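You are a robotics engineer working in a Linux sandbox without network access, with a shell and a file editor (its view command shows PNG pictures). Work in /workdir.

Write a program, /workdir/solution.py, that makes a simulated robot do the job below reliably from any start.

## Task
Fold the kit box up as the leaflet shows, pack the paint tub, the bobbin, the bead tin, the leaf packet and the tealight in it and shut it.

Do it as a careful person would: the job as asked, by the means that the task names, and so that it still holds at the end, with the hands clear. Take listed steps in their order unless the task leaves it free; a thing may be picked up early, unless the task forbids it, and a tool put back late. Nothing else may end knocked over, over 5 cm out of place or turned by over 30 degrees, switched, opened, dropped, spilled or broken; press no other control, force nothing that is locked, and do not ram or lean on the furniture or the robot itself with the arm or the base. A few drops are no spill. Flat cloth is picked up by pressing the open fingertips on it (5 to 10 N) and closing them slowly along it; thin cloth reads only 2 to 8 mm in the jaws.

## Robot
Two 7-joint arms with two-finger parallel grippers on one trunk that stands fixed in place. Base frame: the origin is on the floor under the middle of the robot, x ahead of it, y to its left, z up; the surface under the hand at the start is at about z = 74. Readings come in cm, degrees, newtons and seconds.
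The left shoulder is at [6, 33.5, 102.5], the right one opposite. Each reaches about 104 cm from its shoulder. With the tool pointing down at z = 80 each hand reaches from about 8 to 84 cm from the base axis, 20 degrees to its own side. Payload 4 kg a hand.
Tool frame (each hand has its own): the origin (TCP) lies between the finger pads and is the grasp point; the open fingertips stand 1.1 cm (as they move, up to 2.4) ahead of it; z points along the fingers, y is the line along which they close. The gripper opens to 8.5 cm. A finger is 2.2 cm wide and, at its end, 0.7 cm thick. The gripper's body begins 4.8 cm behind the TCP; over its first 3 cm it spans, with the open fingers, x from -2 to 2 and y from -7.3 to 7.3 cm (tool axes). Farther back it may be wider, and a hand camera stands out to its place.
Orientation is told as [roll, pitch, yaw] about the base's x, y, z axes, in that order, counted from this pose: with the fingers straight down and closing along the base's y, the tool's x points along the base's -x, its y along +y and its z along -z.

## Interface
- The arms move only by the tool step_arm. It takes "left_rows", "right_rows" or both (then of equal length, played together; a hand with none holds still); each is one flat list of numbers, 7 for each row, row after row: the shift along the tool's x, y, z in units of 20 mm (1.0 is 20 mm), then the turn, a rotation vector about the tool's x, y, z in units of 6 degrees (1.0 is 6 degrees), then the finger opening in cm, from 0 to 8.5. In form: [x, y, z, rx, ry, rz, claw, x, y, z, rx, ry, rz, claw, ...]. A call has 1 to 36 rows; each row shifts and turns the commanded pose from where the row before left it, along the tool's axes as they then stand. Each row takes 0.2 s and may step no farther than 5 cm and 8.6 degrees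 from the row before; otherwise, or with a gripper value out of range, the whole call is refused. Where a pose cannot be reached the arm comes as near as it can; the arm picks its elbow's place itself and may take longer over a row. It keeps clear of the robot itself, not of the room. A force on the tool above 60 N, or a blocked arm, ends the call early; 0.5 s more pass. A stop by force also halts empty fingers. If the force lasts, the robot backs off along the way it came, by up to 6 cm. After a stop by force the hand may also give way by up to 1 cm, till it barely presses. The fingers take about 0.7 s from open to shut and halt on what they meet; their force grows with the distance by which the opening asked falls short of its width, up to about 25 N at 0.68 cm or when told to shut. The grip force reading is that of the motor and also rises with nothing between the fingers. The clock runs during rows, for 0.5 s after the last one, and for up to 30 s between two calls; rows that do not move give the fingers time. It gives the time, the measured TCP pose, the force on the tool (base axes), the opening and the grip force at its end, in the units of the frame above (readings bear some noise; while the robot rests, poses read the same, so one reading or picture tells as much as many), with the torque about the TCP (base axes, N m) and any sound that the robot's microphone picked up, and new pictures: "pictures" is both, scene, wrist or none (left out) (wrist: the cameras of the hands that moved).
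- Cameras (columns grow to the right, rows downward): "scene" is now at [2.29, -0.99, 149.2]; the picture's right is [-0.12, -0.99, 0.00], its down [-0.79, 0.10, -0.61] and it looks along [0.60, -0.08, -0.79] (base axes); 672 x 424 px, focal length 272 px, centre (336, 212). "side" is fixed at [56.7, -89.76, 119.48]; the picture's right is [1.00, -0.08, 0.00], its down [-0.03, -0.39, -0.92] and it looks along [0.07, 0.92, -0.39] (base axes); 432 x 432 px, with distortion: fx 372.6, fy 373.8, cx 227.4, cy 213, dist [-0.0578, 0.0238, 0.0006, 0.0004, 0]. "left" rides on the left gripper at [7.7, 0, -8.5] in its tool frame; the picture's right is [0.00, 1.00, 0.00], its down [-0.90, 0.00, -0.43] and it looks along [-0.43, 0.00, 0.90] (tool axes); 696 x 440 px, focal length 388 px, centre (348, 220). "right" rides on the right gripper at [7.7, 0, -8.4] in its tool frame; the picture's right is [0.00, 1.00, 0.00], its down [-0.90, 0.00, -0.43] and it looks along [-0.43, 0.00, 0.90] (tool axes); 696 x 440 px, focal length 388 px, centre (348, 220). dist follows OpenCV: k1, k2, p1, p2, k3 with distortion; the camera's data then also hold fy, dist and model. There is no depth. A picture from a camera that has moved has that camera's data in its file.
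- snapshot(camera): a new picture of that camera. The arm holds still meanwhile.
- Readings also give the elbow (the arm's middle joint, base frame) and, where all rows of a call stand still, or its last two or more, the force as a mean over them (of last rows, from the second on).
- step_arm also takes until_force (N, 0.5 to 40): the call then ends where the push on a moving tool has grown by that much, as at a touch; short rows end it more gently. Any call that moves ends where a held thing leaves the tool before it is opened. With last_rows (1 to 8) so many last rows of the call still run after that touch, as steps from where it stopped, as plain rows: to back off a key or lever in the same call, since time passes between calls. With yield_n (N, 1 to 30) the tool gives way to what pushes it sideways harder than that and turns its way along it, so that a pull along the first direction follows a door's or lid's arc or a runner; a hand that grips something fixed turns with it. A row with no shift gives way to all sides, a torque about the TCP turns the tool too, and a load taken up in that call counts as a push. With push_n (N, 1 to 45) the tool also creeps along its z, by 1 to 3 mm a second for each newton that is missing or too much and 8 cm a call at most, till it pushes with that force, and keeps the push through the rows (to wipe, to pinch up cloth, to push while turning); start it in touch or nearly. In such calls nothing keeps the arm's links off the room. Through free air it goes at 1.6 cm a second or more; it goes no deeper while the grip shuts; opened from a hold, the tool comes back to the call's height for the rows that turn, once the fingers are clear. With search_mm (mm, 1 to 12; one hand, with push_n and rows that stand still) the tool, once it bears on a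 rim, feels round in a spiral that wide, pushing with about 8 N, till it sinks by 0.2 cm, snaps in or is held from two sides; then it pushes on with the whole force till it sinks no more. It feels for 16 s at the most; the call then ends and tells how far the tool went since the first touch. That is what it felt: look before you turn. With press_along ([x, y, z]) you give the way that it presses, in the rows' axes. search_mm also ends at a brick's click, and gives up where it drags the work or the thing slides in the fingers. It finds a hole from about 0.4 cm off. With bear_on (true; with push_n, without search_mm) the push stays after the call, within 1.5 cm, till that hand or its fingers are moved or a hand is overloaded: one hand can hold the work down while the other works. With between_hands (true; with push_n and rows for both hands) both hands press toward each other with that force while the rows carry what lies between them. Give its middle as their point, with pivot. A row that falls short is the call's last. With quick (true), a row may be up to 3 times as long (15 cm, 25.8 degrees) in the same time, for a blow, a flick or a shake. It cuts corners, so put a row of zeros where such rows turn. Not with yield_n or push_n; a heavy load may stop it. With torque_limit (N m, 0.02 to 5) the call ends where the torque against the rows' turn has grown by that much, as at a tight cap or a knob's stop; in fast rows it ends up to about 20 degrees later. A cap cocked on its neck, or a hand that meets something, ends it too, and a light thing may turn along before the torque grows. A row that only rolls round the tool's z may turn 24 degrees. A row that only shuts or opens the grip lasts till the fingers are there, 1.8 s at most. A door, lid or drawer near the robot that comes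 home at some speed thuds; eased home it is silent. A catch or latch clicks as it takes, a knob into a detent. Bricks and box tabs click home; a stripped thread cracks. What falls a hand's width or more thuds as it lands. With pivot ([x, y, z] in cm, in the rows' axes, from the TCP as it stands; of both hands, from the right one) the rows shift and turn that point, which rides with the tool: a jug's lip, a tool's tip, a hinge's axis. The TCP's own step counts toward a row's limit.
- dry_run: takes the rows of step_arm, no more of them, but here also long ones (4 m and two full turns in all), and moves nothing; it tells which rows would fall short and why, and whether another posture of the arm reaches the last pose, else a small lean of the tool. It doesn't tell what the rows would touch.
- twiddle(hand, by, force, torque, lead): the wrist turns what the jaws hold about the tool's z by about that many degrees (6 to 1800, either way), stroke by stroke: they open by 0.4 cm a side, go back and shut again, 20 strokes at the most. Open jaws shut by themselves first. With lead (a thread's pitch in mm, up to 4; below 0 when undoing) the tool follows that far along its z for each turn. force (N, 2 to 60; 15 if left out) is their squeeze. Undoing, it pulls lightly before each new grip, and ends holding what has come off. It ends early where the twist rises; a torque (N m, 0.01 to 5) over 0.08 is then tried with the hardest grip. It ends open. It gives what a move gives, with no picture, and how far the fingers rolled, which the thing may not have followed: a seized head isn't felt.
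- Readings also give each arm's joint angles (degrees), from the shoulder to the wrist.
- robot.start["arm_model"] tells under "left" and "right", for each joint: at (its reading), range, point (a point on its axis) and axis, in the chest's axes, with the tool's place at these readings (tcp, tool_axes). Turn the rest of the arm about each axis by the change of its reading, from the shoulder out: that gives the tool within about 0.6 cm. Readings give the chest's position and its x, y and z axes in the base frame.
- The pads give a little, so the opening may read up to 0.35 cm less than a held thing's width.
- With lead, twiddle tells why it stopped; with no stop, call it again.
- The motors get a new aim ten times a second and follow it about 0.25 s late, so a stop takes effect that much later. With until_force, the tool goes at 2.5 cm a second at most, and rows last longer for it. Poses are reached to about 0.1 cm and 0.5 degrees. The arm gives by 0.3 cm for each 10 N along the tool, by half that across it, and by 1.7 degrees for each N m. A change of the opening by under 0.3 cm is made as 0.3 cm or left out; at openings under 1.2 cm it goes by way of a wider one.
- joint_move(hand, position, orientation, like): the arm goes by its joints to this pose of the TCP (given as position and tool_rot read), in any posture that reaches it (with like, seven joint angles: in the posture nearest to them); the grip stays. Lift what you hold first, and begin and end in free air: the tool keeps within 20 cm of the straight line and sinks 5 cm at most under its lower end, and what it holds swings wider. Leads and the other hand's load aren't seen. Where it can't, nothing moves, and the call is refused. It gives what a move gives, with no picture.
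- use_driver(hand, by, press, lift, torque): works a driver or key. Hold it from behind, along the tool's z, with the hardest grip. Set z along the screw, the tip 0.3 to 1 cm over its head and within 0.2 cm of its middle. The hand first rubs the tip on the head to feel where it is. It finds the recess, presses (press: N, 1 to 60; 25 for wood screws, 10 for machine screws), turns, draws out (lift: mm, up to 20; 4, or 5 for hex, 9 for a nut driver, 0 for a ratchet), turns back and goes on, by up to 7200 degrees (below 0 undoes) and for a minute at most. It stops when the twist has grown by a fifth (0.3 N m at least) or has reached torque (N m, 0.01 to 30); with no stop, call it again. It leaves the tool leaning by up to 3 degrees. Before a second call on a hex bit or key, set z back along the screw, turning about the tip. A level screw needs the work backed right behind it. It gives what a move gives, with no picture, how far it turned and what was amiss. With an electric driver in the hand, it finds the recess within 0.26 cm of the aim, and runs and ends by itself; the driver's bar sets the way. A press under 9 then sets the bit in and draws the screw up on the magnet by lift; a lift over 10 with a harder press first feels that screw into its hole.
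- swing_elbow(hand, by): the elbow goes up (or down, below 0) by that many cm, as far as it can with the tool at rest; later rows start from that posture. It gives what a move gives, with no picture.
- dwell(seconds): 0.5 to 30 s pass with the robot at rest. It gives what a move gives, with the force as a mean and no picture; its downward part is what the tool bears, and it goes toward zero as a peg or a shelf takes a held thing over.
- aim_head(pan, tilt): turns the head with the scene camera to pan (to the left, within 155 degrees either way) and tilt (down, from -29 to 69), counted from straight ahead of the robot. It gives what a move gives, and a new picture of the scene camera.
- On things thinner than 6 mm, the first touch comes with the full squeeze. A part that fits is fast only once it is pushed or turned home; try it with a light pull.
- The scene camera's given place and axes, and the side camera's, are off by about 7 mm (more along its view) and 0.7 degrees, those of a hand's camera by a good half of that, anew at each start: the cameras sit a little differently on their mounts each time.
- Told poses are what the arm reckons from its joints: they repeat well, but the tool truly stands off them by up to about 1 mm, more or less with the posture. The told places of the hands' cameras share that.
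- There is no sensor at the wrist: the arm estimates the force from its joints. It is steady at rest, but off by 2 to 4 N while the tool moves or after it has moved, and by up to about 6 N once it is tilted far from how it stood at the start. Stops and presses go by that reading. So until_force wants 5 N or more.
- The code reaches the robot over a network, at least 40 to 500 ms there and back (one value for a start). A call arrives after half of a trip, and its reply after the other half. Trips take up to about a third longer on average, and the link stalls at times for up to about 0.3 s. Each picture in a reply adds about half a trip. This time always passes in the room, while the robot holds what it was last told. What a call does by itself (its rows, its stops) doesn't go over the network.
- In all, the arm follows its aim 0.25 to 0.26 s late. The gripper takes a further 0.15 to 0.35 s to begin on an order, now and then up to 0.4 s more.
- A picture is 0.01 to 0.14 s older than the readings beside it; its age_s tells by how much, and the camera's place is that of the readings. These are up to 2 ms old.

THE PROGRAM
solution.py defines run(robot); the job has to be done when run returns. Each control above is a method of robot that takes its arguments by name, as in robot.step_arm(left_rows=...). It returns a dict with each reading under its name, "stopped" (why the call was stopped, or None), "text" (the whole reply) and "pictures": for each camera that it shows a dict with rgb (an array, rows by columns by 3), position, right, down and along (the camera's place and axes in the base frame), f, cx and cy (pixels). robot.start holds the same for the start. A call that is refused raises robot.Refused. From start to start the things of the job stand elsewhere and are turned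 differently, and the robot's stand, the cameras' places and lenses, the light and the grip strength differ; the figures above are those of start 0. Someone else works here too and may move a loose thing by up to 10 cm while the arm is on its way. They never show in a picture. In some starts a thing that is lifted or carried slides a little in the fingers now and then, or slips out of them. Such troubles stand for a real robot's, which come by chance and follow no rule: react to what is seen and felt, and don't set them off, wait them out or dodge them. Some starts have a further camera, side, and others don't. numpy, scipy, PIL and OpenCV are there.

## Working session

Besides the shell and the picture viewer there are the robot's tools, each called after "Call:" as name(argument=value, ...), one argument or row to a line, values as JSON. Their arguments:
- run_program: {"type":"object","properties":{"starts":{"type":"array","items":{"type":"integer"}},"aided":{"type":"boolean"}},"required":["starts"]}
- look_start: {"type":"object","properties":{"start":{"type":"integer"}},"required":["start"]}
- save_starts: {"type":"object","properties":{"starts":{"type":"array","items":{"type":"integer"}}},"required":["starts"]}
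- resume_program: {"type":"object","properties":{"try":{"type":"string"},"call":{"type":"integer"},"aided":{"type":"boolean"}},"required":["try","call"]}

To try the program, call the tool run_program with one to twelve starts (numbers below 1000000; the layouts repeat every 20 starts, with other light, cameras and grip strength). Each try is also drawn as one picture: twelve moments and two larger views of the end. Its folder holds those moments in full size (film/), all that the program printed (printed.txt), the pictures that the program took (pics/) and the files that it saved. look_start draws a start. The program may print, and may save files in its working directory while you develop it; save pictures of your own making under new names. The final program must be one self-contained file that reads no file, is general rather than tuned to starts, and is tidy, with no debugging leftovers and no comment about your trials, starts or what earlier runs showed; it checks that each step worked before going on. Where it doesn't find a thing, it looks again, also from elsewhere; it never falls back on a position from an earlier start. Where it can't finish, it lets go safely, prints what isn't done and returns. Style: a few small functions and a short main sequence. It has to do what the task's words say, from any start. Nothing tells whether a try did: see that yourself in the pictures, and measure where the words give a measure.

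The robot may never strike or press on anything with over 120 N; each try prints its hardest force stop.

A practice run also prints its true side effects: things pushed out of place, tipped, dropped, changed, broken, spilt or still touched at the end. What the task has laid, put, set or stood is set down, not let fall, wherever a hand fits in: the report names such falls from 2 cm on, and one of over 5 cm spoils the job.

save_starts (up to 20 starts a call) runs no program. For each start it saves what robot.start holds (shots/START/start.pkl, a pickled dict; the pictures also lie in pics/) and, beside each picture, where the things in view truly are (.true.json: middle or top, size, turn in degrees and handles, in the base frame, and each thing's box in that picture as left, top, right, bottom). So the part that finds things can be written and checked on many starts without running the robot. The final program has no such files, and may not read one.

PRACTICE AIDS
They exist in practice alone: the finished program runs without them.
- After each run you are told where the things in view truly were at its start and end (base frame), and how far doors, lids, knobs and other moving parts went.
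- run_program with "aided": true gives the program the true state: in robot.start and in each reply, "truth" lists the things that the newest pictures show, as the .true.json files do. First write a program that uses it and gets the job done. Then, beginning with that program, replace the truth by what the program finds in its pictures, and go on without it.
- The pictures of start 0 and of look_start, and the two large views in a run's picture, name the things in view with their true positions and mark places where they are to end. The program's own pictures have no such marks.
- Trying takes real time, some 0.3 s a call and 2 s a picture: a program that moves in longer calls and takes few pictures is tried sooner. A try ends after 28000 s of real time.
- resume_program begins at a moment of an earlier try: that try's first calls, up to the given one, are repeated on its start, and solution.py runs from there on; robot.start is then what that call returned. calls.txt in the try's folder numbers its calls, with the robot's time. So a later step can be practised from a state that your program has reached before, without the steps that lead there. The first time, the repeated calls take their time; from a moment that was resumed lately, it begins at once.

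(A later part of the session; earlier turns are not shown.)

```bash
cd /workdir && ls && cat xlib.py
```

```text
__pycache__
e1.py
e10.py
e11.py
e12.py
e13.py
e14.py
e15.py
e16.py
e17.py
e18.py
e19.py
e2.py
e20.py
e21.py
e22.py
e23.py
e24.py
e25.py
e26.py
e27.py
e28.py
e29.py
e3.py
e30.py
e4.py
e5.py
e6.py
e7.py
e8.py
e9.py
last.sh
lg.sh
lib0.py
mk.sh
ortho.py
pics
prim.py
runs
shots
solution.py
start0
v
xlib.py
import numpy as np, cv2
from scipy.spatial.transform import Rotation as Rot, Slerp
np.set_printoptions(precision=2,suppress=True,linewidth=200)
def log(*a):
    with open('log.txt','a') as f: print(*a,file=f)
R0=np.diag([-1.,1,-1])
def rpy(r=0,p=0,y=0): return Rot.from_euler('xyz',[r,p,y],degrees=True).as_matrix()@R0
def to_rpy(R): return Rot.from_matrix(R@R0).as_euler('xyz',degrees=True)
def ori(yaw=0,lx=0,ly=0):
    """tool turned by yaw about its own axis, then its body leaned toward +x by lx, +y by ly degrees"""
    return Rot.from_rotvec([-ly,lx,0],degrees=True).as_matrix()@rpy(0,0,yaw)
def tipz(w): return 1.1+np.sqrt(5.749**2-(w/2-0.55)**2)-4.4
def sd(a): return np.sin(np.radians(a))
def cd(a): return np.cos(np.radians(a))
SHORT={'left side':'LS','right side':'RS','left front ear':'LFE','right front ear':'RFE','left back ear':'LBE','right back ear':'RBE','front wall':'FW','wall top':'WT','inner wall':'IW','back wall':'BW','lid':'LID','left lid wing':'LW','right lid wing':'RW','lid flap':'FL'}
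class Arm:
    def __init__(s,name,o):
        s.n=name; s.sync(o); s.g=o[name+'_grip_width']; s.g=8.5 if s.g>8.3 else (0 if s.g<0.2 else s.g)
    def sync(s,o):
        s.p=np.array(o[s.n+'_position']); s.R=rpy(*o[s.n+'_tool_rot'])
    def row(s,p,R,g):
        r=list(s.R.T@(p-s.p)/2)+list(Rot.from_matrix(s.R.T@R).as_rotvec(degrees=True)/6)+[g]
        s.p,s.R,s.g=np.array(p),R,g
        return [float(x) for x in r]
    def plan(s,wps,v,w):
        p,R,g=s.p,s.R,s.g; out=[]
        for wp in wps:
            q,Q,h=wp[:3]; vv=wp[3] if len(wp)>3 else v
            rv=Rot.from_matrix(R.T@Q).as_rotvec()
            n=max(1,int(np.ceil(max(np.linalg.norm(q-p)/vv,np.degrees(np.linalg.norm(rv))/w)-1e-6)))
            off=np.array([0,0,tipz(h)]); a=p+R@off; b=q+Q@off
            for i in range(1,n+1):
                Ri=R@Rot.from_rotvec(rv*i/n).as_matrix()
                out.append((a+(b-a)*i/n-Ri@off,Ri,h))
            p,R,g=q,Q,h
        return out
class X:
    def __init__(s,robot,org=None):
        s.r=robot; s.o=robot.start; s.L=Arm('left',s.o); s.R=Arm('right',s.o)
        s.n=0; s.T={}; s.note(s.o)
        s.org=np.array(org if org is not None else s.T['kit box']['centre'][:2]+[74.0]); s.B=np.eye(3)
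    def note(s,o):
        for t in o.get('truth',[]) if isinstance(o.get('truth',[]),list) else o['truth']['things']: s.T[t['name']]=t
    def rebase(s):
        b=s.T['kit box']; s.org=np.array(b['centre'][:2]+[74.0]); s.B=Rot.from_euler('z',b['yaw']+90,degrees=True).as_matrix()
    def tip(s,x,y,z,R,g=0,v=None,off=(0,0,0)):
        R=s.B@R
        p=s.org+s.B@np.array([x,y,z])-R@(np.array([0,0,tipz(g)])+np.array(off))
        return (p,R,g) if v is None else (p,R,g,v)
    def state(s,tag='',hands='lr'):
        o=s.o; t=o.get('truth',[])
        d={SHORT[q['name'][8:]]:q['now'] for q in t if 'now' in q}; old=s.__dict__.setdefault('ang',{})
        ch=[k for k in SHORT.values() if k in d and abs(d[k]-old.get(k,0))>0.9]
        a=' '.join(f"{k}={d[k]:.0f}" for k in ch); old.update({k:d[k] for k in ch})
        f=lambda v,n=2:','.join(f'{c:.{n}f}' for c in v)
        b=''.join(f"box({f(np.array(q['centre'])-s.org,1)}) y{q['yaw']+90:.0f}"+(f" tilt{q['tilt']}" if q['tilt'] else '') for q in t if q['name']=='kit box')
        h=''
        for A in (s.L,s.R):
            if A.n[0] not in hands: continue
            R=rpy(*o[A.n+'_tool_rot']); p=np.array(o[A.n+'_position']); g=o[A.n+'_grip_width']
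            e=np.linalg.norm(p-A.p)
            h+=f" {A.n[0].upper()}({f(s.B.T@(p+R@[0,0,tipz(g)]-s.org))})"+(f" e({f(p-A.p,1)})" if e>0.25 else '')+f" F({f(o[A.n+'_contact_force'],1)})"+(f" g{g}" if g>0.01 else '')
        ex=[l[:200] for l in o['text'].split('\n') if not l.startswith(('t:','left_','right_','chest','head','truth','right joints','left joints','stopped'))]
        log(f"[{tag}] #{s.n}{h} | {a} {b} {(o['stopped'] or '')[:70]} {ex or ''}")
    def go(s,L=None,R=None,v=3.0,w=7.5,tag='',pics=None,quiet=False,**k):
        pl={A:A.plan(wp if isinstance(wp,list) else [wp],v,w) for A,wp in ((s.L,L),(s.R,R)) if wp is not None}
        n=max(len(p) for p in pl.values())
        for i in range(0,n,36):
            rows={A.n+'_rows':sum((A.row(*p[min(j,len(p)-1)]) for j in range(i,min(n,i+36))),[]) for A,p in pl.items()}
            kk=dict(k)
            if pics and i+36>=n: kk['pictures']=pics
            s.o=s.r.step_arm(**rows,**kk); s.n+=1; s.note(s.o)
            if s.o['stopped']: break
        off=max(np.linalg.norm(np.array(s.o[A.n+'_position'])-A.p) for A in pl)
        if not quiet or (quiet!=2 and (off>0.5 or s.o["stopped"])): s.state(tag,''.join(A.n[0] for A in pl))
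        if 'out of reach' in s.o['text']:
            if quiet: s.state(tag,''.join(A.n[0] for A in pl))
            raise SystemExit('unreachable '+tag)
        if s.o['stopped']:
            for A in (s.L,s.R): A.sync(s.o)
        return s.o
    def snap(s,*cams,tag='snap'):
        for c in cams:
            o=s.r.snapshot(camera=c); s.note(o)
        if 'left_position' in o: s.o=o
        else: s.o=dict(s.o,truth=o.get('truth',[]))
        s.state(tag,''); return o
    def wait(s,t=0.5,tag='wait'):
        s.o=s.r.dwell(seconds=t); s.n+=1; s.note(s.o); s.state(tag)
```

```bash
cd /workdir && cat prim.py
```

```text
def lean(yaw,n,a): return ori(yaw,a*n[0],a*n[1])
def arm(x,h): return x.L if h=='L' else x.R
def up(x,h,z=14):
    A=arm(x,h); p=A.p.copy(); t=p+A.R@[0,0,tipz(A.g)]; p[2]+=max(0,74+z-t[2]); return (p,A.R,A.g)
def spin(x,h,yaw):
    """turn about the vertical to the given unwrapped yaw"""
    A=arm(x,h); y0=getattr(A,'yaw',0); n=int(abs(yaw-y0)//60)+1
    if yaw==y0: return []
    t=A.p+A.R@[0,0,tipz(A.g)]; A.yaw=yaw; out=[]
    for i in range(1,n+1):
        R=A.R@Rot.from_euler('z',-(yaw-y0)*i/n,degrees=True).as_matrix()
        out.append((A.p,R,A.g))
    return out
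def turn(x,h,yaw):
    w=spin(x,h,yaw)
    if w: x.go(**{h:w},w=22,quiet=True)
def hold(x,h,px,py,R):
    x.go(**{h:[up(x,h,9),x.tip(px,py,9,R),x.tip(px,py,1,R),x.tip(px,py,-0.8,R,0,0.4)]},tag='hold')
def lift(x,h,yaw,H,n,Lp,upto=50,g=4,tilt=7,bite=0.55):
    H=np.array(H,float); n=np.array(n,float); R=lean(yaw,n,tilt); off=(0,np.sign(R[:2,1]@n)*g/2,0)
    P=lambda r,z,v=None:x.tip(*(H+n*r),z,R,g,v,off)
    o=x.go(**{h:[up(x,h,9),P(Lp+0.8,9),P(Lp+0.8,0.6),P(Lp+0.8,-0.35,0.3)]},tag='table')
    z0=o[arm(x,h).n+'_position'][2]-P(0,0)[0][2]; log('z0',round(z0,2))
    x.go(**{h:[P(Lp+0.8,z0),P(Lp+0.1,z0-0.05)]+[P((Lp-bite)*cd(a),z0-0.05+(Lp-0.25)*sd(a)) for a in range(0,upto+1,5)]},v=0.3,tag='lift')
    x.go(**{h:[P(Lp*cd(upto)+1,Lp*sd(upto)),P(Lp+1.5,Lp*sd(upto))]},v=1,tag='let go')
def fold(x,h,yaw,H,n,Lp,upto,tilt=30,back=1.3):
    H=np.array(H,float); n=np.array(n,float); R=lean(yaw,n,tilt); off=(0,-np.sign(R[:2,1]@n)*0.7,0)
    Q=lambda r,z,v=None:x.tip(*(H+n*r),z,R,0,v,off); k=90-tilt
    def C(a):
        if a<k: return Q(Lp*cd(a)-back*cd(k),max(0.7,0.125+Lp*sd(a)-back*sd(k)))
        return Q((Lp-back)*cd(a),0.125+(Lp-back)*sd(a))
    x.go(**{h:[Q(Lp+2,5),Q(Lp+2,5),Q(Lp+1,0.8)]},v=1.5,quiet=True)
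    x.go(**{h:[C(a) for a in np.linspace(20,upto,23)]+[C(upto)]*3},v=0.5,tag='fold')
    x.go(**{h:[C(a) for a in np.linspace(upto,70,7)]+[Q(Lp*0.7+1,Lp+2)]},v=1,tag='release')
def ear(x,h,yaw,s,e,side=72,upto=140,r=4.2,hh=1.3):
    a=np.array([0,s*cd(side),sd(side)]); m=np.array([0,-s*sd(side),cd(side)]); H=np.array([e*6.85,s*9.65,0.125]); ex=np.array([e,0,0])
    R=ori(yaw,0,s*(90-side))
    def C(f,d=0,v=None):
        nn=np.array(ex*sd(f)-m*cd(f)); w=0.125+1.1*abs(nn@R[:,0])+0.8*abs(nn@R[:,1])
        return x.tip(*(H+a*(hh+d)+r*(ex*cd(f)+m*sd(f))+nn*w),R,0,v)
    x.go(**{h:[up(x,h,8),C(-20,6),C(-20,0.5)]},quiet=True)
    x.go(**{h:[C(f) for f in np.linspace(-5,upto,16)]},v=1,tag='ear')
    x.go(**{h:[C(f) for f in np.linspace(upto,70,6)]+[C(65,6)]},v=2,tag='release')
def bear(x,h,px,py,R,n=24,dx=-0.4):
    x.go(**{h:[up(x,h,9),x.tip(px,py,9,R),x.tip(px,py,0.6,R)]},quiet=True)
    x.go(**{h:[x.tip(px+dx,py,0.3,R)]*4},push_n=n,bear_on=True,press_along=list(R.T@[0,0,-1.]),tag='bear'); arm(x,h).sync(x.o)
def rot(axis,deg): return Rot.from_rotvec(np.array(axis,float)*deg,degrees=True).as_matrix()
def walk(x,h,yaw,H,n,Lp,sig,upto=50,bite=0.7,g=4,rise=1.4,dl=6,out=0,verbose=False):
    """tool y along the hinge; sig: +1 -> the body rolls toward e=z x n (finger 2 is on that side)"""
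    A=arm(x,h); H=np.array([*H,0.]); n=np.array([*n,0.]); Z=np.array([0,0,1.]); e=np.cross(Z,n)*sig; R0=ori(yaw)
    sx=-np.sign(R0[:,0]@n); sy=np.sign(R0[:,1]@e); rho=np.degrees(np.arcsin((rise-0.15)/(g+0.7))); dep=g*np.tan(np.radians(rho))
    def P(r,z,d,ro=0,second=False,t=0,v=None):
        R=rot(np.cross(Z,n),t)@rot(np.cross(Z,e),ro)@rot(np.cross(e,n),d)@R0
        off=(sx*1.1,sy*g/2,-dep) if second else (sx*1.1,-sy*g/2,0)
        return x.tip(*(H+n*r+Z*z+e*(g/2 if second else -g/2)),R,g,v,off)
    x.go(**{h:[up(x,h,9),P(Lp+1,9,dl),P(Lp+1,0.5,dl)]},quiet=True)
    x.go(**{h:P(Lp+1,-0.5,dl,v=0.2)},until_force=5,quiet=2); pos=lambda:np.array(x.o[A.n+'_position'])
    z0=pos()[2]-P(0,0,dl)[0][2]
    x.go(**{h:[P(Lp+1,z0,dl),P(Lp-1.5,z0,dl,v=0.2)]},until_force=5,quiet=2)
    r0=Lp+(pos()-P(Lp,0,dl)[0])@(x.B@n); log(f'z0={z0:.2f} r0={r0:.2f}')
    C=lambda a,*k,**kk:P((r0-bite)*cd(a),z0+(r0-bite*0.7)*sd(a),*k,**kk); a0=np.degrees(np.arcsin(rise/Lp))
    x.go(**{h:[C(0,dl)]*2+[C(a0*q,dl,rho*max(0,1.25*q-0.25)) for q in np.linspace(0,1,6)[1:]]},v=0.5,tag='lift',quiet=not verbose and 2)
    x.go(**{h:[C(a0,dl/2,rho),C(a0,0,rho),C(a0,-dl/2,rho,True)]},tag='yaw',quiet=not verbose and 2)
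    aa=np.linspace(a0,upto,13)[1:]; w=[C(a,np.interp(a,[a0,(a0+upto)/2,upto],[-dl/2,-dl/2,0]),np.interp(a,[a0,(a0+upto)/2],[rho,0]),True,np.interp(a,[a0,upto],[0,out])) for a in aa]
    for i in (range(0,12,3) if verbose else [0]): x.go(**{h:w[i:i+3] if verbose else w},v=1,tag='arc')
    x.go(**{h:[P(r0+1,r0*sd(upto),0,0,True),P(r0+1.5,r0*sd(upto),0,0,True)]},v=1.5,tag='off')
def pry(x,h,yaw,H,n,Lp,upto=50,bite=0.8,zh=0,verbose=False):
    A=arm(x,h); H=np.array([*H,0.]); n=np.array([*n,0.]); Z=np.array([0,0,1.]); R=ori(yaw); off=(-round(R[:,0]@n)*1.1,-round(R[:,1]@n)*0.7,0)
    P=lambda r,z,v=None:x.tip(*(H+n*r+Z*z),R,0,v,off); pos=lambda:np.array(x.o[A.n+'_position'])
    x.go(**{h:[P(Lp-0.5,7),P(Lp+0.6,2),P(Lp+0.6,0.6)]},quiet=True)
    x.go(**{h:P(Lp+0.6,-0.5,0.2)},until_force=5,quiet=2); z0=pos()[2]-P(0,0)[0][2]
    x.go(**{h:[P(Lp-1.5,z0,0.2)]},until_force=7,quiet=2)
    r0=Lp+(pos()-P(Lp,0)[0])@(x.B@n); log(f'z0={z0:.2f} r0={r0:.2f}')
    C=lambda a:P(r0-Lp+(Lp-bite)*cd(a),z0+(Lp-bite)*sd(a)+zh*min(1,a/20))
    w=[C(0)]+[C(a) for a in np.linspace(0,upto,15)]
    for i in (range(0,16,4) if verbose else [0]): x.go(**{h:w[i:i+4] if verbose else w},v=0.5,tag='pry')
    x.go(**{h:[P(Lp*cd(upto)+1,Lp*sd(upto)+zh+0.5),P(Lp+0.5,Lp*sd(upto)-0.5)]},v=1.5,tag='off')
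def chain(fw,psi,r):
    c=np.array([-7.15,0.125])+4.85*np.array([-cd(fw),sd(fw)])
    wt=max(min(psi*0.75,90),psi-90)
    c=c+0.75*np.array([-cd(fw+wt),sd(fw+wt)]); a=fw+psi
    return c+r*np.array([-cd(a),sd(a)])+0.125*np.array([-sd(a),-cd(a)])
def fold2(x,h,yaw,H,n,Lp,upto,back=0.95,deep=1.0,verbose=False,tilt=30,dwell=0):
    H=np.array(H,float); n=np.array(n,float)
    def Q(r,z,t=tilt,v=None):
        R=lean(yaw,n,t); return x.tip(*(H+n*r),z,R,0,v,(0,-np.sign(R[:2,1]@n)*0.7,0))
    k=90-tilt; r=Lp-back
    def C(a,d=0):
        if a<k: return Q((Lp-0.2)*cd(a)-back*cd(k),max(0.75,0.125+(Lp-0.2)*sd(a)-back*sd(k)))
        return Q(r*cd(a)+0.125*sd(a),0.125+r*sd(a)-0.125*cd(a)-d,min(tilt,180-a))
    x.go(**{h:[Q(Lp+2,5),Q(Lp+2,5),Q(Lp+1,0.8)]},v=1.5,quiet=True)
    x.go(**{h:[C(a) for a in np.linspace(15,135,21)]},v=0.5,tag='fold')
    w=[C(a,deep*(a-135)/(upto-135)) for a in np.linspace(135,upto,9)[1:]]
    for i in (range(0,8,2) if verbose else [0]): x.go(**{h:w[i:i+2] if verbose else w},v=0.5,tag='over')
    if dwell: x.wait(dwell)
    x.go(**{h:[C(a) for a in np.linspace(upto,80,8)]+[Q(Lp*0.5+1,Lp+2)]},v=1,tag='release')
def ear2(x,h,yaw,s,e,side=84,start=-70,upto=140,r=4.2,hh=1.5):
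    a=np.array([0,s*cd(side),sd(side)]); m=np.array([0,-s*sd(side),cd(side)]); H=np.array([e*6.85,s*9.65,0.125]); ex=np.array([e,0,0])
    R=ori(yaw,0,s*10)
    def C(f,d=0,v=None):
        nn=np.array(ex*sd(f)-m*cd(f)); w=0.125+1.1*abs(nn@R[:,0])+0.8*abs(nn@R[:,1])
        return x.tip(*(H+a*(hh+d)+r*(ex*cd(f)+m*sd(f))+nn*w),R,0,v)
    x.go(**{h:[up(x,h,8),C(start,6),C(start,0.5)]},quiet=True)
    x.go(**{h:[C(f) for f in np.linspace(start,upto,22)]},v=1,tag='ear')
    x.go(**{h:[C(f) for f in np.linspace(upto,70,6)]+[C(65,6)]},v=2,tag='release')
def unbear(x,h,z=10):
    x.go(**{h:up(x,h,z+1.5)},quiet=2); arm(x,h).sync(x.o)
def fold3(x,h,yaw,H,n,Lp,upto,back=0.75,tilt=33,hold=6,first=132):
    A=arm(x,h); H=np.array([*H,0.]); n=np.array([*n,0.]); Z=np.array([0,0,1.]); R=lean(yaw,n,tilt); off=(0,-np.sign(R[:,1]@n)*0.7,0)
    Q=lambda r,z,v=None:x.tip(*(H+n*r+Z*z),R,0,v,off); k=90-tilt; r=Lp-back
    def C(a):
        if a<k: return Q((Lp-0.1)*cd(a)-back*cd(k),max(0.85,0.125+(Lp-0.1)*sd(a)-back*sd(k)))
        return Q(r*cd(a)+0.125*sd(a),0.125+r*sd(a)-0.125*cd(a))
    def seen():
        d=x.B.T@(np.array(x.o[A.n+'_position'])-Q(0,0.125)[0]); u,w=d@n,d[2]
        return np.degrees(np.arctan2(w,u)+np.arcsin(0.125/np.hypot(u,w))),np.hypot(u,w)
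    x.go(**{h:[Q(Lp+2,5),Q(Lp+2,5),Q(Lp+1,0.9)]},v=1.5,quiet=True)
    x.go(**{h:[C(a) for a in np.linspace(15,first,21)]},v=0.5,tag='fold'); log('seen %.1f r %.2f'%seen())
    err=np.zeros(3); t0=None
    for i in range(7):
        aim=min(upto,first+(i+1)*(upto-first)/2); p=C(aim)
        x.go(**{h:[(p[0]+err,p[1],0)]*2},v=0.3,tag='over'); log('seen %.1f r %.2f'%seen())
        err=A.p-np.array(x.o[A.n+'_position'])
        if aim==upto and seen()[0]>upto-0.7: break
    x.wait(hold); log('seen %.1f r %.2f'%seen())
    x.go(**{h:[C(a) for a in np.linspace(upto,80,8)]+[Q(Lp*0.5+1,Lp+2)]},v=1,tag='release')

def nudge(x,h,s,a,r=4.2):
    """set the side s (+1 left) to angle a: from inside if a<88 else from outside"""
    if a<88:
        R=ori(0); D=lambda a,r=r:x.tip(0,s*(9.65+r*cd(a)-0.125*sd(a)),0.125+r*sd(a),R,0,None,(0,s*0.7,0))
        x.go(**{h:[up(x,h,8),D(108,8),D(108)]+[D(q) for q in np.linspace(100,a,5)]+[D(95),D(95,8)]},v=1.5,tag='out')
    else:
        R=ori(0,0,s*20); C=lambda a,r=r:x.tip(0,s*(9.65+r*cd(a)+0.125*sd(a)),0.125+r*sd(a),R,0,None,(0,-s*0.7,0))
        x.go(**{h:[up(x,h,8),C(55,9),C(58)]+[C(q) for q in np.linspace(70,a,6)]+[C(a)]*3+[C(75),C(70,8)]},v=1.5,tag='in')
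def front_up(x,h,Y,psi_end=75):
    pry(x,h,0,(-12,Y),(-1,0),5.4,50,zh=0.5); x.rebase()
    P=lambda X_,z,v=None:x.tip(X_,Y,z,ori(0),0,v,(-1.1,0,0))
    x.go(**{h:[P(-18.5,3),P(-18.5,0.3),P(-16.7,0.3,0.5)]},quiet=2)
    def E(fw,psi,d=1.2):
        e=chain(fw,psi,4.65); return P(e[0]+0.4,e[1]-d)
    x.go(**{h:[E(2,20),E(5,27),E(9,33),E(14,38),E(20,40)]+[E(a,40,np.interp(a,[35,55],[1.2,1.6])) for a in range(25,61,5)]+[P(*chain(a,40,2.9)) for a in range(65,96,5)]},v=1,tag='up90')
    x.go(**{h:[P(*chain(92,q,np.interp(q,[40,70],[2.9,3.6]))) for q in range(45,psi_end+1,5)]},v=0.5,tag='pre-roll'); x.wait(2)
    x.go(**{h:[P(*chain(92,40,3.4)),P(*chain(70,35,3.4)),P(*chain(40,20,3.4)),P(-17,11)]},v=1.5,tag='release')
def roll(x,h,Y,yaw,g=3.4):
    R=ori(yaw); sg=np.sign(R[0,1])
    P=lambda X_,z,g=g,o=0.7:x.tip(X_,Y,z,R,g,None,(0,sg*(g/2+o),0))
    x.go(**{h:[P(-15,11),P(-15,11),P(-14,7.5)]},quiet=True)
    x.go(**{h:[P(*chain(a,35,2.9)) for a in range(45,96,5)]},v=1,tag='up90')
    for qs in ((40,45,50,55,60),(65,70,75),(80,85,90)):
        x.go(**{h:[P(*chain(92,q,np.interp(q,[40,70],[2.9,3.4]))) for q in qs]},v=0.5,tag=f'roll{qs[-1]}')
    for z in (4.6,3.9,3.0,2.0):
        x.go(**{h:P(-7.3+g,z,g,0)},v=0.3,tag=f'z{z}')
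    for q in (2.7,2.0,1.4,0.8,0):
        x.go(**{h:[P(-7.3+max(q,0.9)/2+q/2,2.0,q,0)]*3},tag=f'g{q}')
def roll2(x,h,Y,yaw,r0=3.9,r1=2.6,t0=5):
    sg=np.sign(ori(yaw)[0,1]); g0=-6.47+r0+7.95
    def P(c,g,o=0,t=t0): return x.tip(c[0],Y,c[1],ori(yaw,-t),g,None,(0,sg*(g/2+o),0))
    x.go(**{h:[P((-15,11),g0),P((-15,11),g0),P((-14,7.5),g0,0.7)]},quiet=True)
    x.go(**{h:[P(chain(a,35,2.9),g0,0.7) for a in range(45,96,5)]},v=1,tag='up90')
    x.go(**{h:[P(chain(92,q,np.interp(q,[40,90],[2.9,r0+0.6])),g0,0.7) for q in range(40,91,5)]},v=0.5,tag='roll90')
    def C(th):
        r=np.interp(th,[0,90],[r1,r0]); c=np.array([-6.47+r*sd(th)+0.125*cd(th),5.29-r*cd(th)+0.125*sd(th)])
        return P(c,c[0]+np.interp(th,[40,70],[7.35,7.95]),0,np.interp(th,[20,60],[0,t0]))
    for th in (80,70,60,50,40,30,20,10,0):
        x.go(**{h:[C(th+5),C(th),C(th)]},v=0.5,tag=f'th{th}')
    p=C(0)
    x.go(**{h:[(p[0],p[1],0)]*3},tag='shut')
    x.go(**{h:[(p[0]-[0,0,1.5],p[1],0)]},v=0.2,tag='down')
def roll3(x,h,Y,yaw,g0=4.3):
    sg=np.sign(ori(yaw)[0,1])
    def P(c,g=g0,o=0,t=0): return x.tip(c[0],Y,c[1],ori(yaw,-t),g,None,(0,sg*(g/2+o),0))
    x.go(**{h:[P((-15,11)),P((-15,11)),P((-14,7.5),o=0.7)]},quiet=True)
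    x.go(**{h:[P(chain(a,35,2.9),o=0.7) for a in range(45,96,5)]+[P(chain(92,q,np.interp(q,[40,90],[2.9,3.7])),o=0.7) for q in range(40,91,5)]},v=1,tag='roll90')
    x.go(**{h:[P((-3.6,4.0))]},v=0.3,tag='z4')
    x.go(**{h:[P((-3.4,2.0))]},v=0.3,tag='z2')
    x.go(**{h:[P((-3.2,0.3))]},v=0.3,tag='z0')
    for g in (3.6,3.0,2.5,2.0,1.5,1.0,0):
        x.go(**{h:[P((-7.35+max(g,1.0)/2+g/2,np.interp(g,[1,3],[0.45,0.3])),g)]*3},tag=f'g{g}')
def roll4(x,h,Y,yaw,r=4.0):
    sg=np.sign(ori(yaw)[0,1]); g0=-6.45+r+7.95
    def P(c,g,o=0,t=0): return x.tip(c[0],Y,c[1],ori(yaw,-t),g,None,(0,sg*(g/2+o),0))
    x.go(**{h:[P((-15,11),g0),P((-15,11),g0),P((-14,7.5),g0,0.7)]},quiet=True)
    x.go(**{h:[P(chain(a,35,2.9),g0,0.7) for a in range(45,96,5)]+[P(chain(92,q,np.interp(q,[40,85],[2.9,r+0.6])),g0,0.7) for q in range(40,86,5)]},v=1,tag='roll90')
    def C(th):
        c=np.array([-6.42+r*sd(th)+0.125*cd(th),np.interp(th,[50,90],[4.75,5.1])-r*cd(th)+0.125*sd(th)])
        return P(c,c[0]+np.interp(th,[40,70],[7.35,7.95]))
    x.go(**{h:[C(th) for th in range(88,50,-4)]},v=0.5,tag='th52')
    x.go(**{h:[C(th) for th in range(48,19,-4)]},v=0.5,tag='th20')
    def W(t,gg): return x.tip(-7.3,Y,4.9-r+0.3,ori(yaw,-t),0,None,(0,-sg*gg/2,0))
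    x.go(**{h:[W(0,2.0)]*3},tag='shut')
    for i in range(3):
        for t in (6,-3):
            g=x.o[arm(x,h).n+'_grip_width']; x.go(**{h:[W(t,g)]*2},w=1.5,tag=f't{t}')
def drag(x,h,yaw,dx,Y=0):
    R=ori(yaw); T=x.tip
    x.go(**{h:[up(x,h,9),T(-6.78,Y,9,R,4),T(-6.78,Y,9,R,4),T(-6.78,Y,2,R,4),T(-6.78,Y,2,R,0),T(-6.78,Y,2,R,0)]},v=2,tag='pinch')
    x.go(**{h:[T(-6.78+dx,Y,2,R,0)]},v=1,tag='drag')
    x.go(**{h:[T(-6.78+dx,Y,2,R,4)]*2+[T(-6.78+dx,Y,9,R,4)]},tag='free'); x.rebase()
def back_up(x,h,Y):
    pry(x,h,0,(7.15,Y),(1,0),22.25,36,bite=0.6,verbose=True); x.rebase()
def foldv(x,h,yaw,H,n,Lp,upto,back=0.85,hold=5,bite=0.4):
    """vertical tool, side face"""
    H=np.array([*H,0.]); n=np.array([*n,0.]); Z=np.array([0,0,1.]); R=ori(yaw); off=(-round(R[:,0]@n)*1.1,0,0)
    Q=lambda r,z,v=None:x.tip(*(H+n*r+Z*z),R,0,v,off); r=Lp-back
    def C(a):
        if a<90:
            b=np.interp(a,[40,80],[bite,0]); return Q((Lp-b)*cd(a)+0.125*sd(a),max(0.25,0.125+(Lp-b)*sd(a)-back))
        return Q(r*cd(a)+0.125*sd(a),0.125+r*sd(a)-0.125*cd(a))
    x.go(**{h:[Q(Lp+0.6,0.25)]},v=1.5,quiet=True)
    x.go(**{h:[C(14)]*2+[C(a) for a in np.linspace(15,90,16)]},v=0.5,tag='fold')
    x.go(**{h:[C(a) for a in np.linspace(95,upto,12)]},v=0.5,tag='over'); x.wait(hold)
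    x.go(**{h:[C(a) for a in np.linspace(upto,90,8)]+[Q(1.5,Lp),Q(1.5,Lp+3)]},v=1,tag='release')
def tilt_pose(x,t,g,dx=0,Y=-3,lift=0,depth=2.6,ly=-45):
    """hand on the front wall with the tray tilted by t about the back hinge"""
    Q=rot([0,1,0],t); B=np.array([7.15,0,0.0]); R=ori(-90,0,ly)
    p=np.array([-6.78,Y,depth])+lift*-R[:,2]
    return x.tip(*(B+Q@(p-B)+[dx,0,0]),Q@R,g)
def lid_pt(b,l,u):
    a=b+l; return np.array([7.15,0.125])+4.95*np.array([cd(b),sd(b)])+u*np.array([cd(a),sd(a)])+0.125*np.array([sd(a),-cd(a)])
def back_pry(x,h,yaw,s,upto=56,r=4.3,bite=1.1):
    A=arm(x,h); pos=lambda:np.array(x.o[A.n+'_position'])
    def P(b,y,z=0,v=None): return x.tip(7.15+r*cd(b),s*y,z+r*sd(b),ori(yaw,-b/3),0,v,(-1.1,0,0))
    x.go(**{h:[up(x,h,8),P(0,10.6,8),P(0,10.6,0.5)]},quiet=True)
    x.go(**{h:P(0,10.6,-0.5,0.2)},until_force=5,quiet=2); z0=pos()[2]-P(0,0)[0][2]
    x.go(**{h:[P(0,8.5,z0,0.2)]},until_force=7,quiet=2); y0=s*(x.B.T@(pos()-P(0,0)[0]))[1]; log(f'z0={z0:.2f} y0={y0:.2f}')
    x.go(**{h:[P(0,y0-bite,z0)]*2+[P(b,y0-bite,z0) for b in np.linspace(0,18,10)]},v=0.3,tag='bpry')
    x.go(**{h:[P(b,y0-bite,z0) for b in np.linspace(20,36,7)]},v=0.5,tag='bpry')
    x.go(**{h:[P(b,y0-bite,z0) for b in np.linspace(38,upto,7)]},v=0.5,tag='bpry',pics='scene')
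    x.go(**{h:[P(b,y0-bite,z0) for b in np.linspace(upto,35,5)]+[P(35,y0+1,z0),P(35,17,z0+1)]},v=1,tag='off')
def back_push(x,h,yaw,s,u=8.0):
    R=ori(yaw,0,s*58)
    def P(b,l=0,y=11.0,v=None):
        c=lid_pt(b,l,u); a=b+l; w=0.9*sd(a)+2.3*max(0,cd(a))
        return x.tip(c[0]+w*sd(a),s*y,max(1.3,c[1]-w*cd(a)),R,0,v)
    x.go(**{h:[x.tip(16,s*18,6,R),P(5,0,16),P(5)]},v=2,tag='under')
    x.go(**{h:[P(b,min(12,(b-5)/2)) for b in range(10,61,5)]},v=1,tag='b60',pics='scene')
    x.go(**{h:[P(b,12) for b in range(65,91,5)]+[P(90,25)]},v=1,tag='b90',pics='scene'); x.wait(2)
    x.go(**{h:[P(b) for b in range(90,29,-10)]+[P(30,0,17)]},v=1.5,tag='off',pics='scene')
def ear3(x,h,yaw,s,e,side=84,start=-50,upto=165,r=4.2,hh=1.8,hold=10):
    a=np.array([0,s*cd(side),sd(side)]); m=np.array([0,-s*sd(side),cd(side)]); H=np.array([e*6.85,s*9.65,0.125]); ex=np.array([e,0,0])
    R=ori(yaw,0,s*(90-side))
    def C(f,d=0,v=None):
        nn=np.array(ex*sd(f)-m*cd(f)); w=0.125+1.1*abs(nn@R[:,0])+0.8*abs(nn@R[:,1])
        return x.tip(*(H+a*(hh+d)+r*(ex*cd(f)+m*sd(f))+nn*w),R,0,v)
    x.go(**{h:[up(x,h,8),C(start,6),C(start,0.5)]},quiet=True)
    x.go(**{h:[C(f) for f in np.arange(start,upto+1,(upto-start)/int((upto-start)/10))]+[C(upto)]*hold},v=1,tag='ear',pics='wrist')
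    x.go(**{h:[C(f) for f in np.linspace(upto,75,7)]+[C(70,6)]},v=2,tag='release',pics='wrist')
def tip_tray(x,h,Y,bite=0.55):
    R=ori(0); B=np.array([7.15,0,0.125])
    def P(t,d): return x.tip(*(B+rot([0,1,0],t)@(np.array([-7.3+d,Y,2.2])-B)),R,0,None,(-1.1,0,0))
    x.go(**{h:[up(x,h,9),x.tip(-10,Y,9,R),P(0,-1.2),P(0,-1.2)]},quiet=True)
    x.go(**{h:[P(0,0),P(0,bite),P(0,bite)]+[P(t,bite) for t in range(2,21,2)]},v=0.5,tag='t20')
    x.go(**{h:[P(t,bite) for t in range(24,57,4)]},v=1,tag='t56',pics='scene')
    x.go(**{h:[P(t,bite) for t in range(60,93,4)]+[P(92,bite)]*10},v=1,tag='t92',pics='scene')
    x.go(**{h:[P(t,bite*0.6) for t in range(88,55,-4)]+[P(56,-1),P(56,-4)]},v=1,tag='off',pics='scene')
def flap_up(x,h,yaw,H,n,Lp,upto):
    pry(x,h,yaw,H,n,Lp,bite=0.7); foldv(x,h,yaw,H,n,Lp,upto,hold=3)
def lid_base(x):
    t=x.T['kit box lid']; a=np.array(t['axis']); x.B=np.array([[-a[1],-a[0],0],[a[0],-a[1],0],[0,0,1.]]); x.B[:2,:2]/=np.hypot(a[0],a[1])
    x.org=np.array(t['pivot'][:2]+[74.0])-x.B@[12.1,0,0]
def pinch_pose(x,t,g,s,yaw,dx=0,lift=0,depth=2.6):
    Q=rot([0,1,0],t); B=np.array([7.15,0,0.0]); R=ori(yaw,0,s*40)
    p=np.array([-6.78,s*3,depth])+lift*-R[:,2]
    return x.tip(*(B+Q@(p-B)+[dx,0,0]),Q@R,g)
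def shut(x,h,yaw,Y,bk=82):
    R=ori(yaw); off=(-round(R[0,0])*1.1,0,0)
    Q=lambda c,v=None:x.tip(c[0],Y,c[1],R,0,v,off)
    def C(b,l,d=0):
        if b+l<90: return Q(lid_pt(b,l,13.4)-[0,2.1])
        return Q(lid_pt(b,l,11.3)-[0,d])
    x.go(**{h:[Q((24.5,20)),C(22,0)]},quiet=True)
    x.go(**{h:[C(b,max(0,(b-45)/3)) for b in range(25,77,3)]},v=1,tag='a85',pics='scene')
    x.go(**{h:[C(min(bk,78+(l-15)/3),l) for l in range(15,56,5)]},v=1,tag='l55',pics='scene')
    for l in (65,72,79,86,92): x.go(**{h:C(bk,l)},v=0.5,tag=f'l{l}',pics='both' if l in (72,86) else None)
    for b,d in ((85,0.2),(88,0.4),(90,0.6),(92,0.9)): x.go(**{h:C(b,180-b,d)},v=0.2,tag=f'b{b}')
    x.go(**{h:up(x,h,14)},v=1,tag='up',pics='both'); x.wait(3)
```

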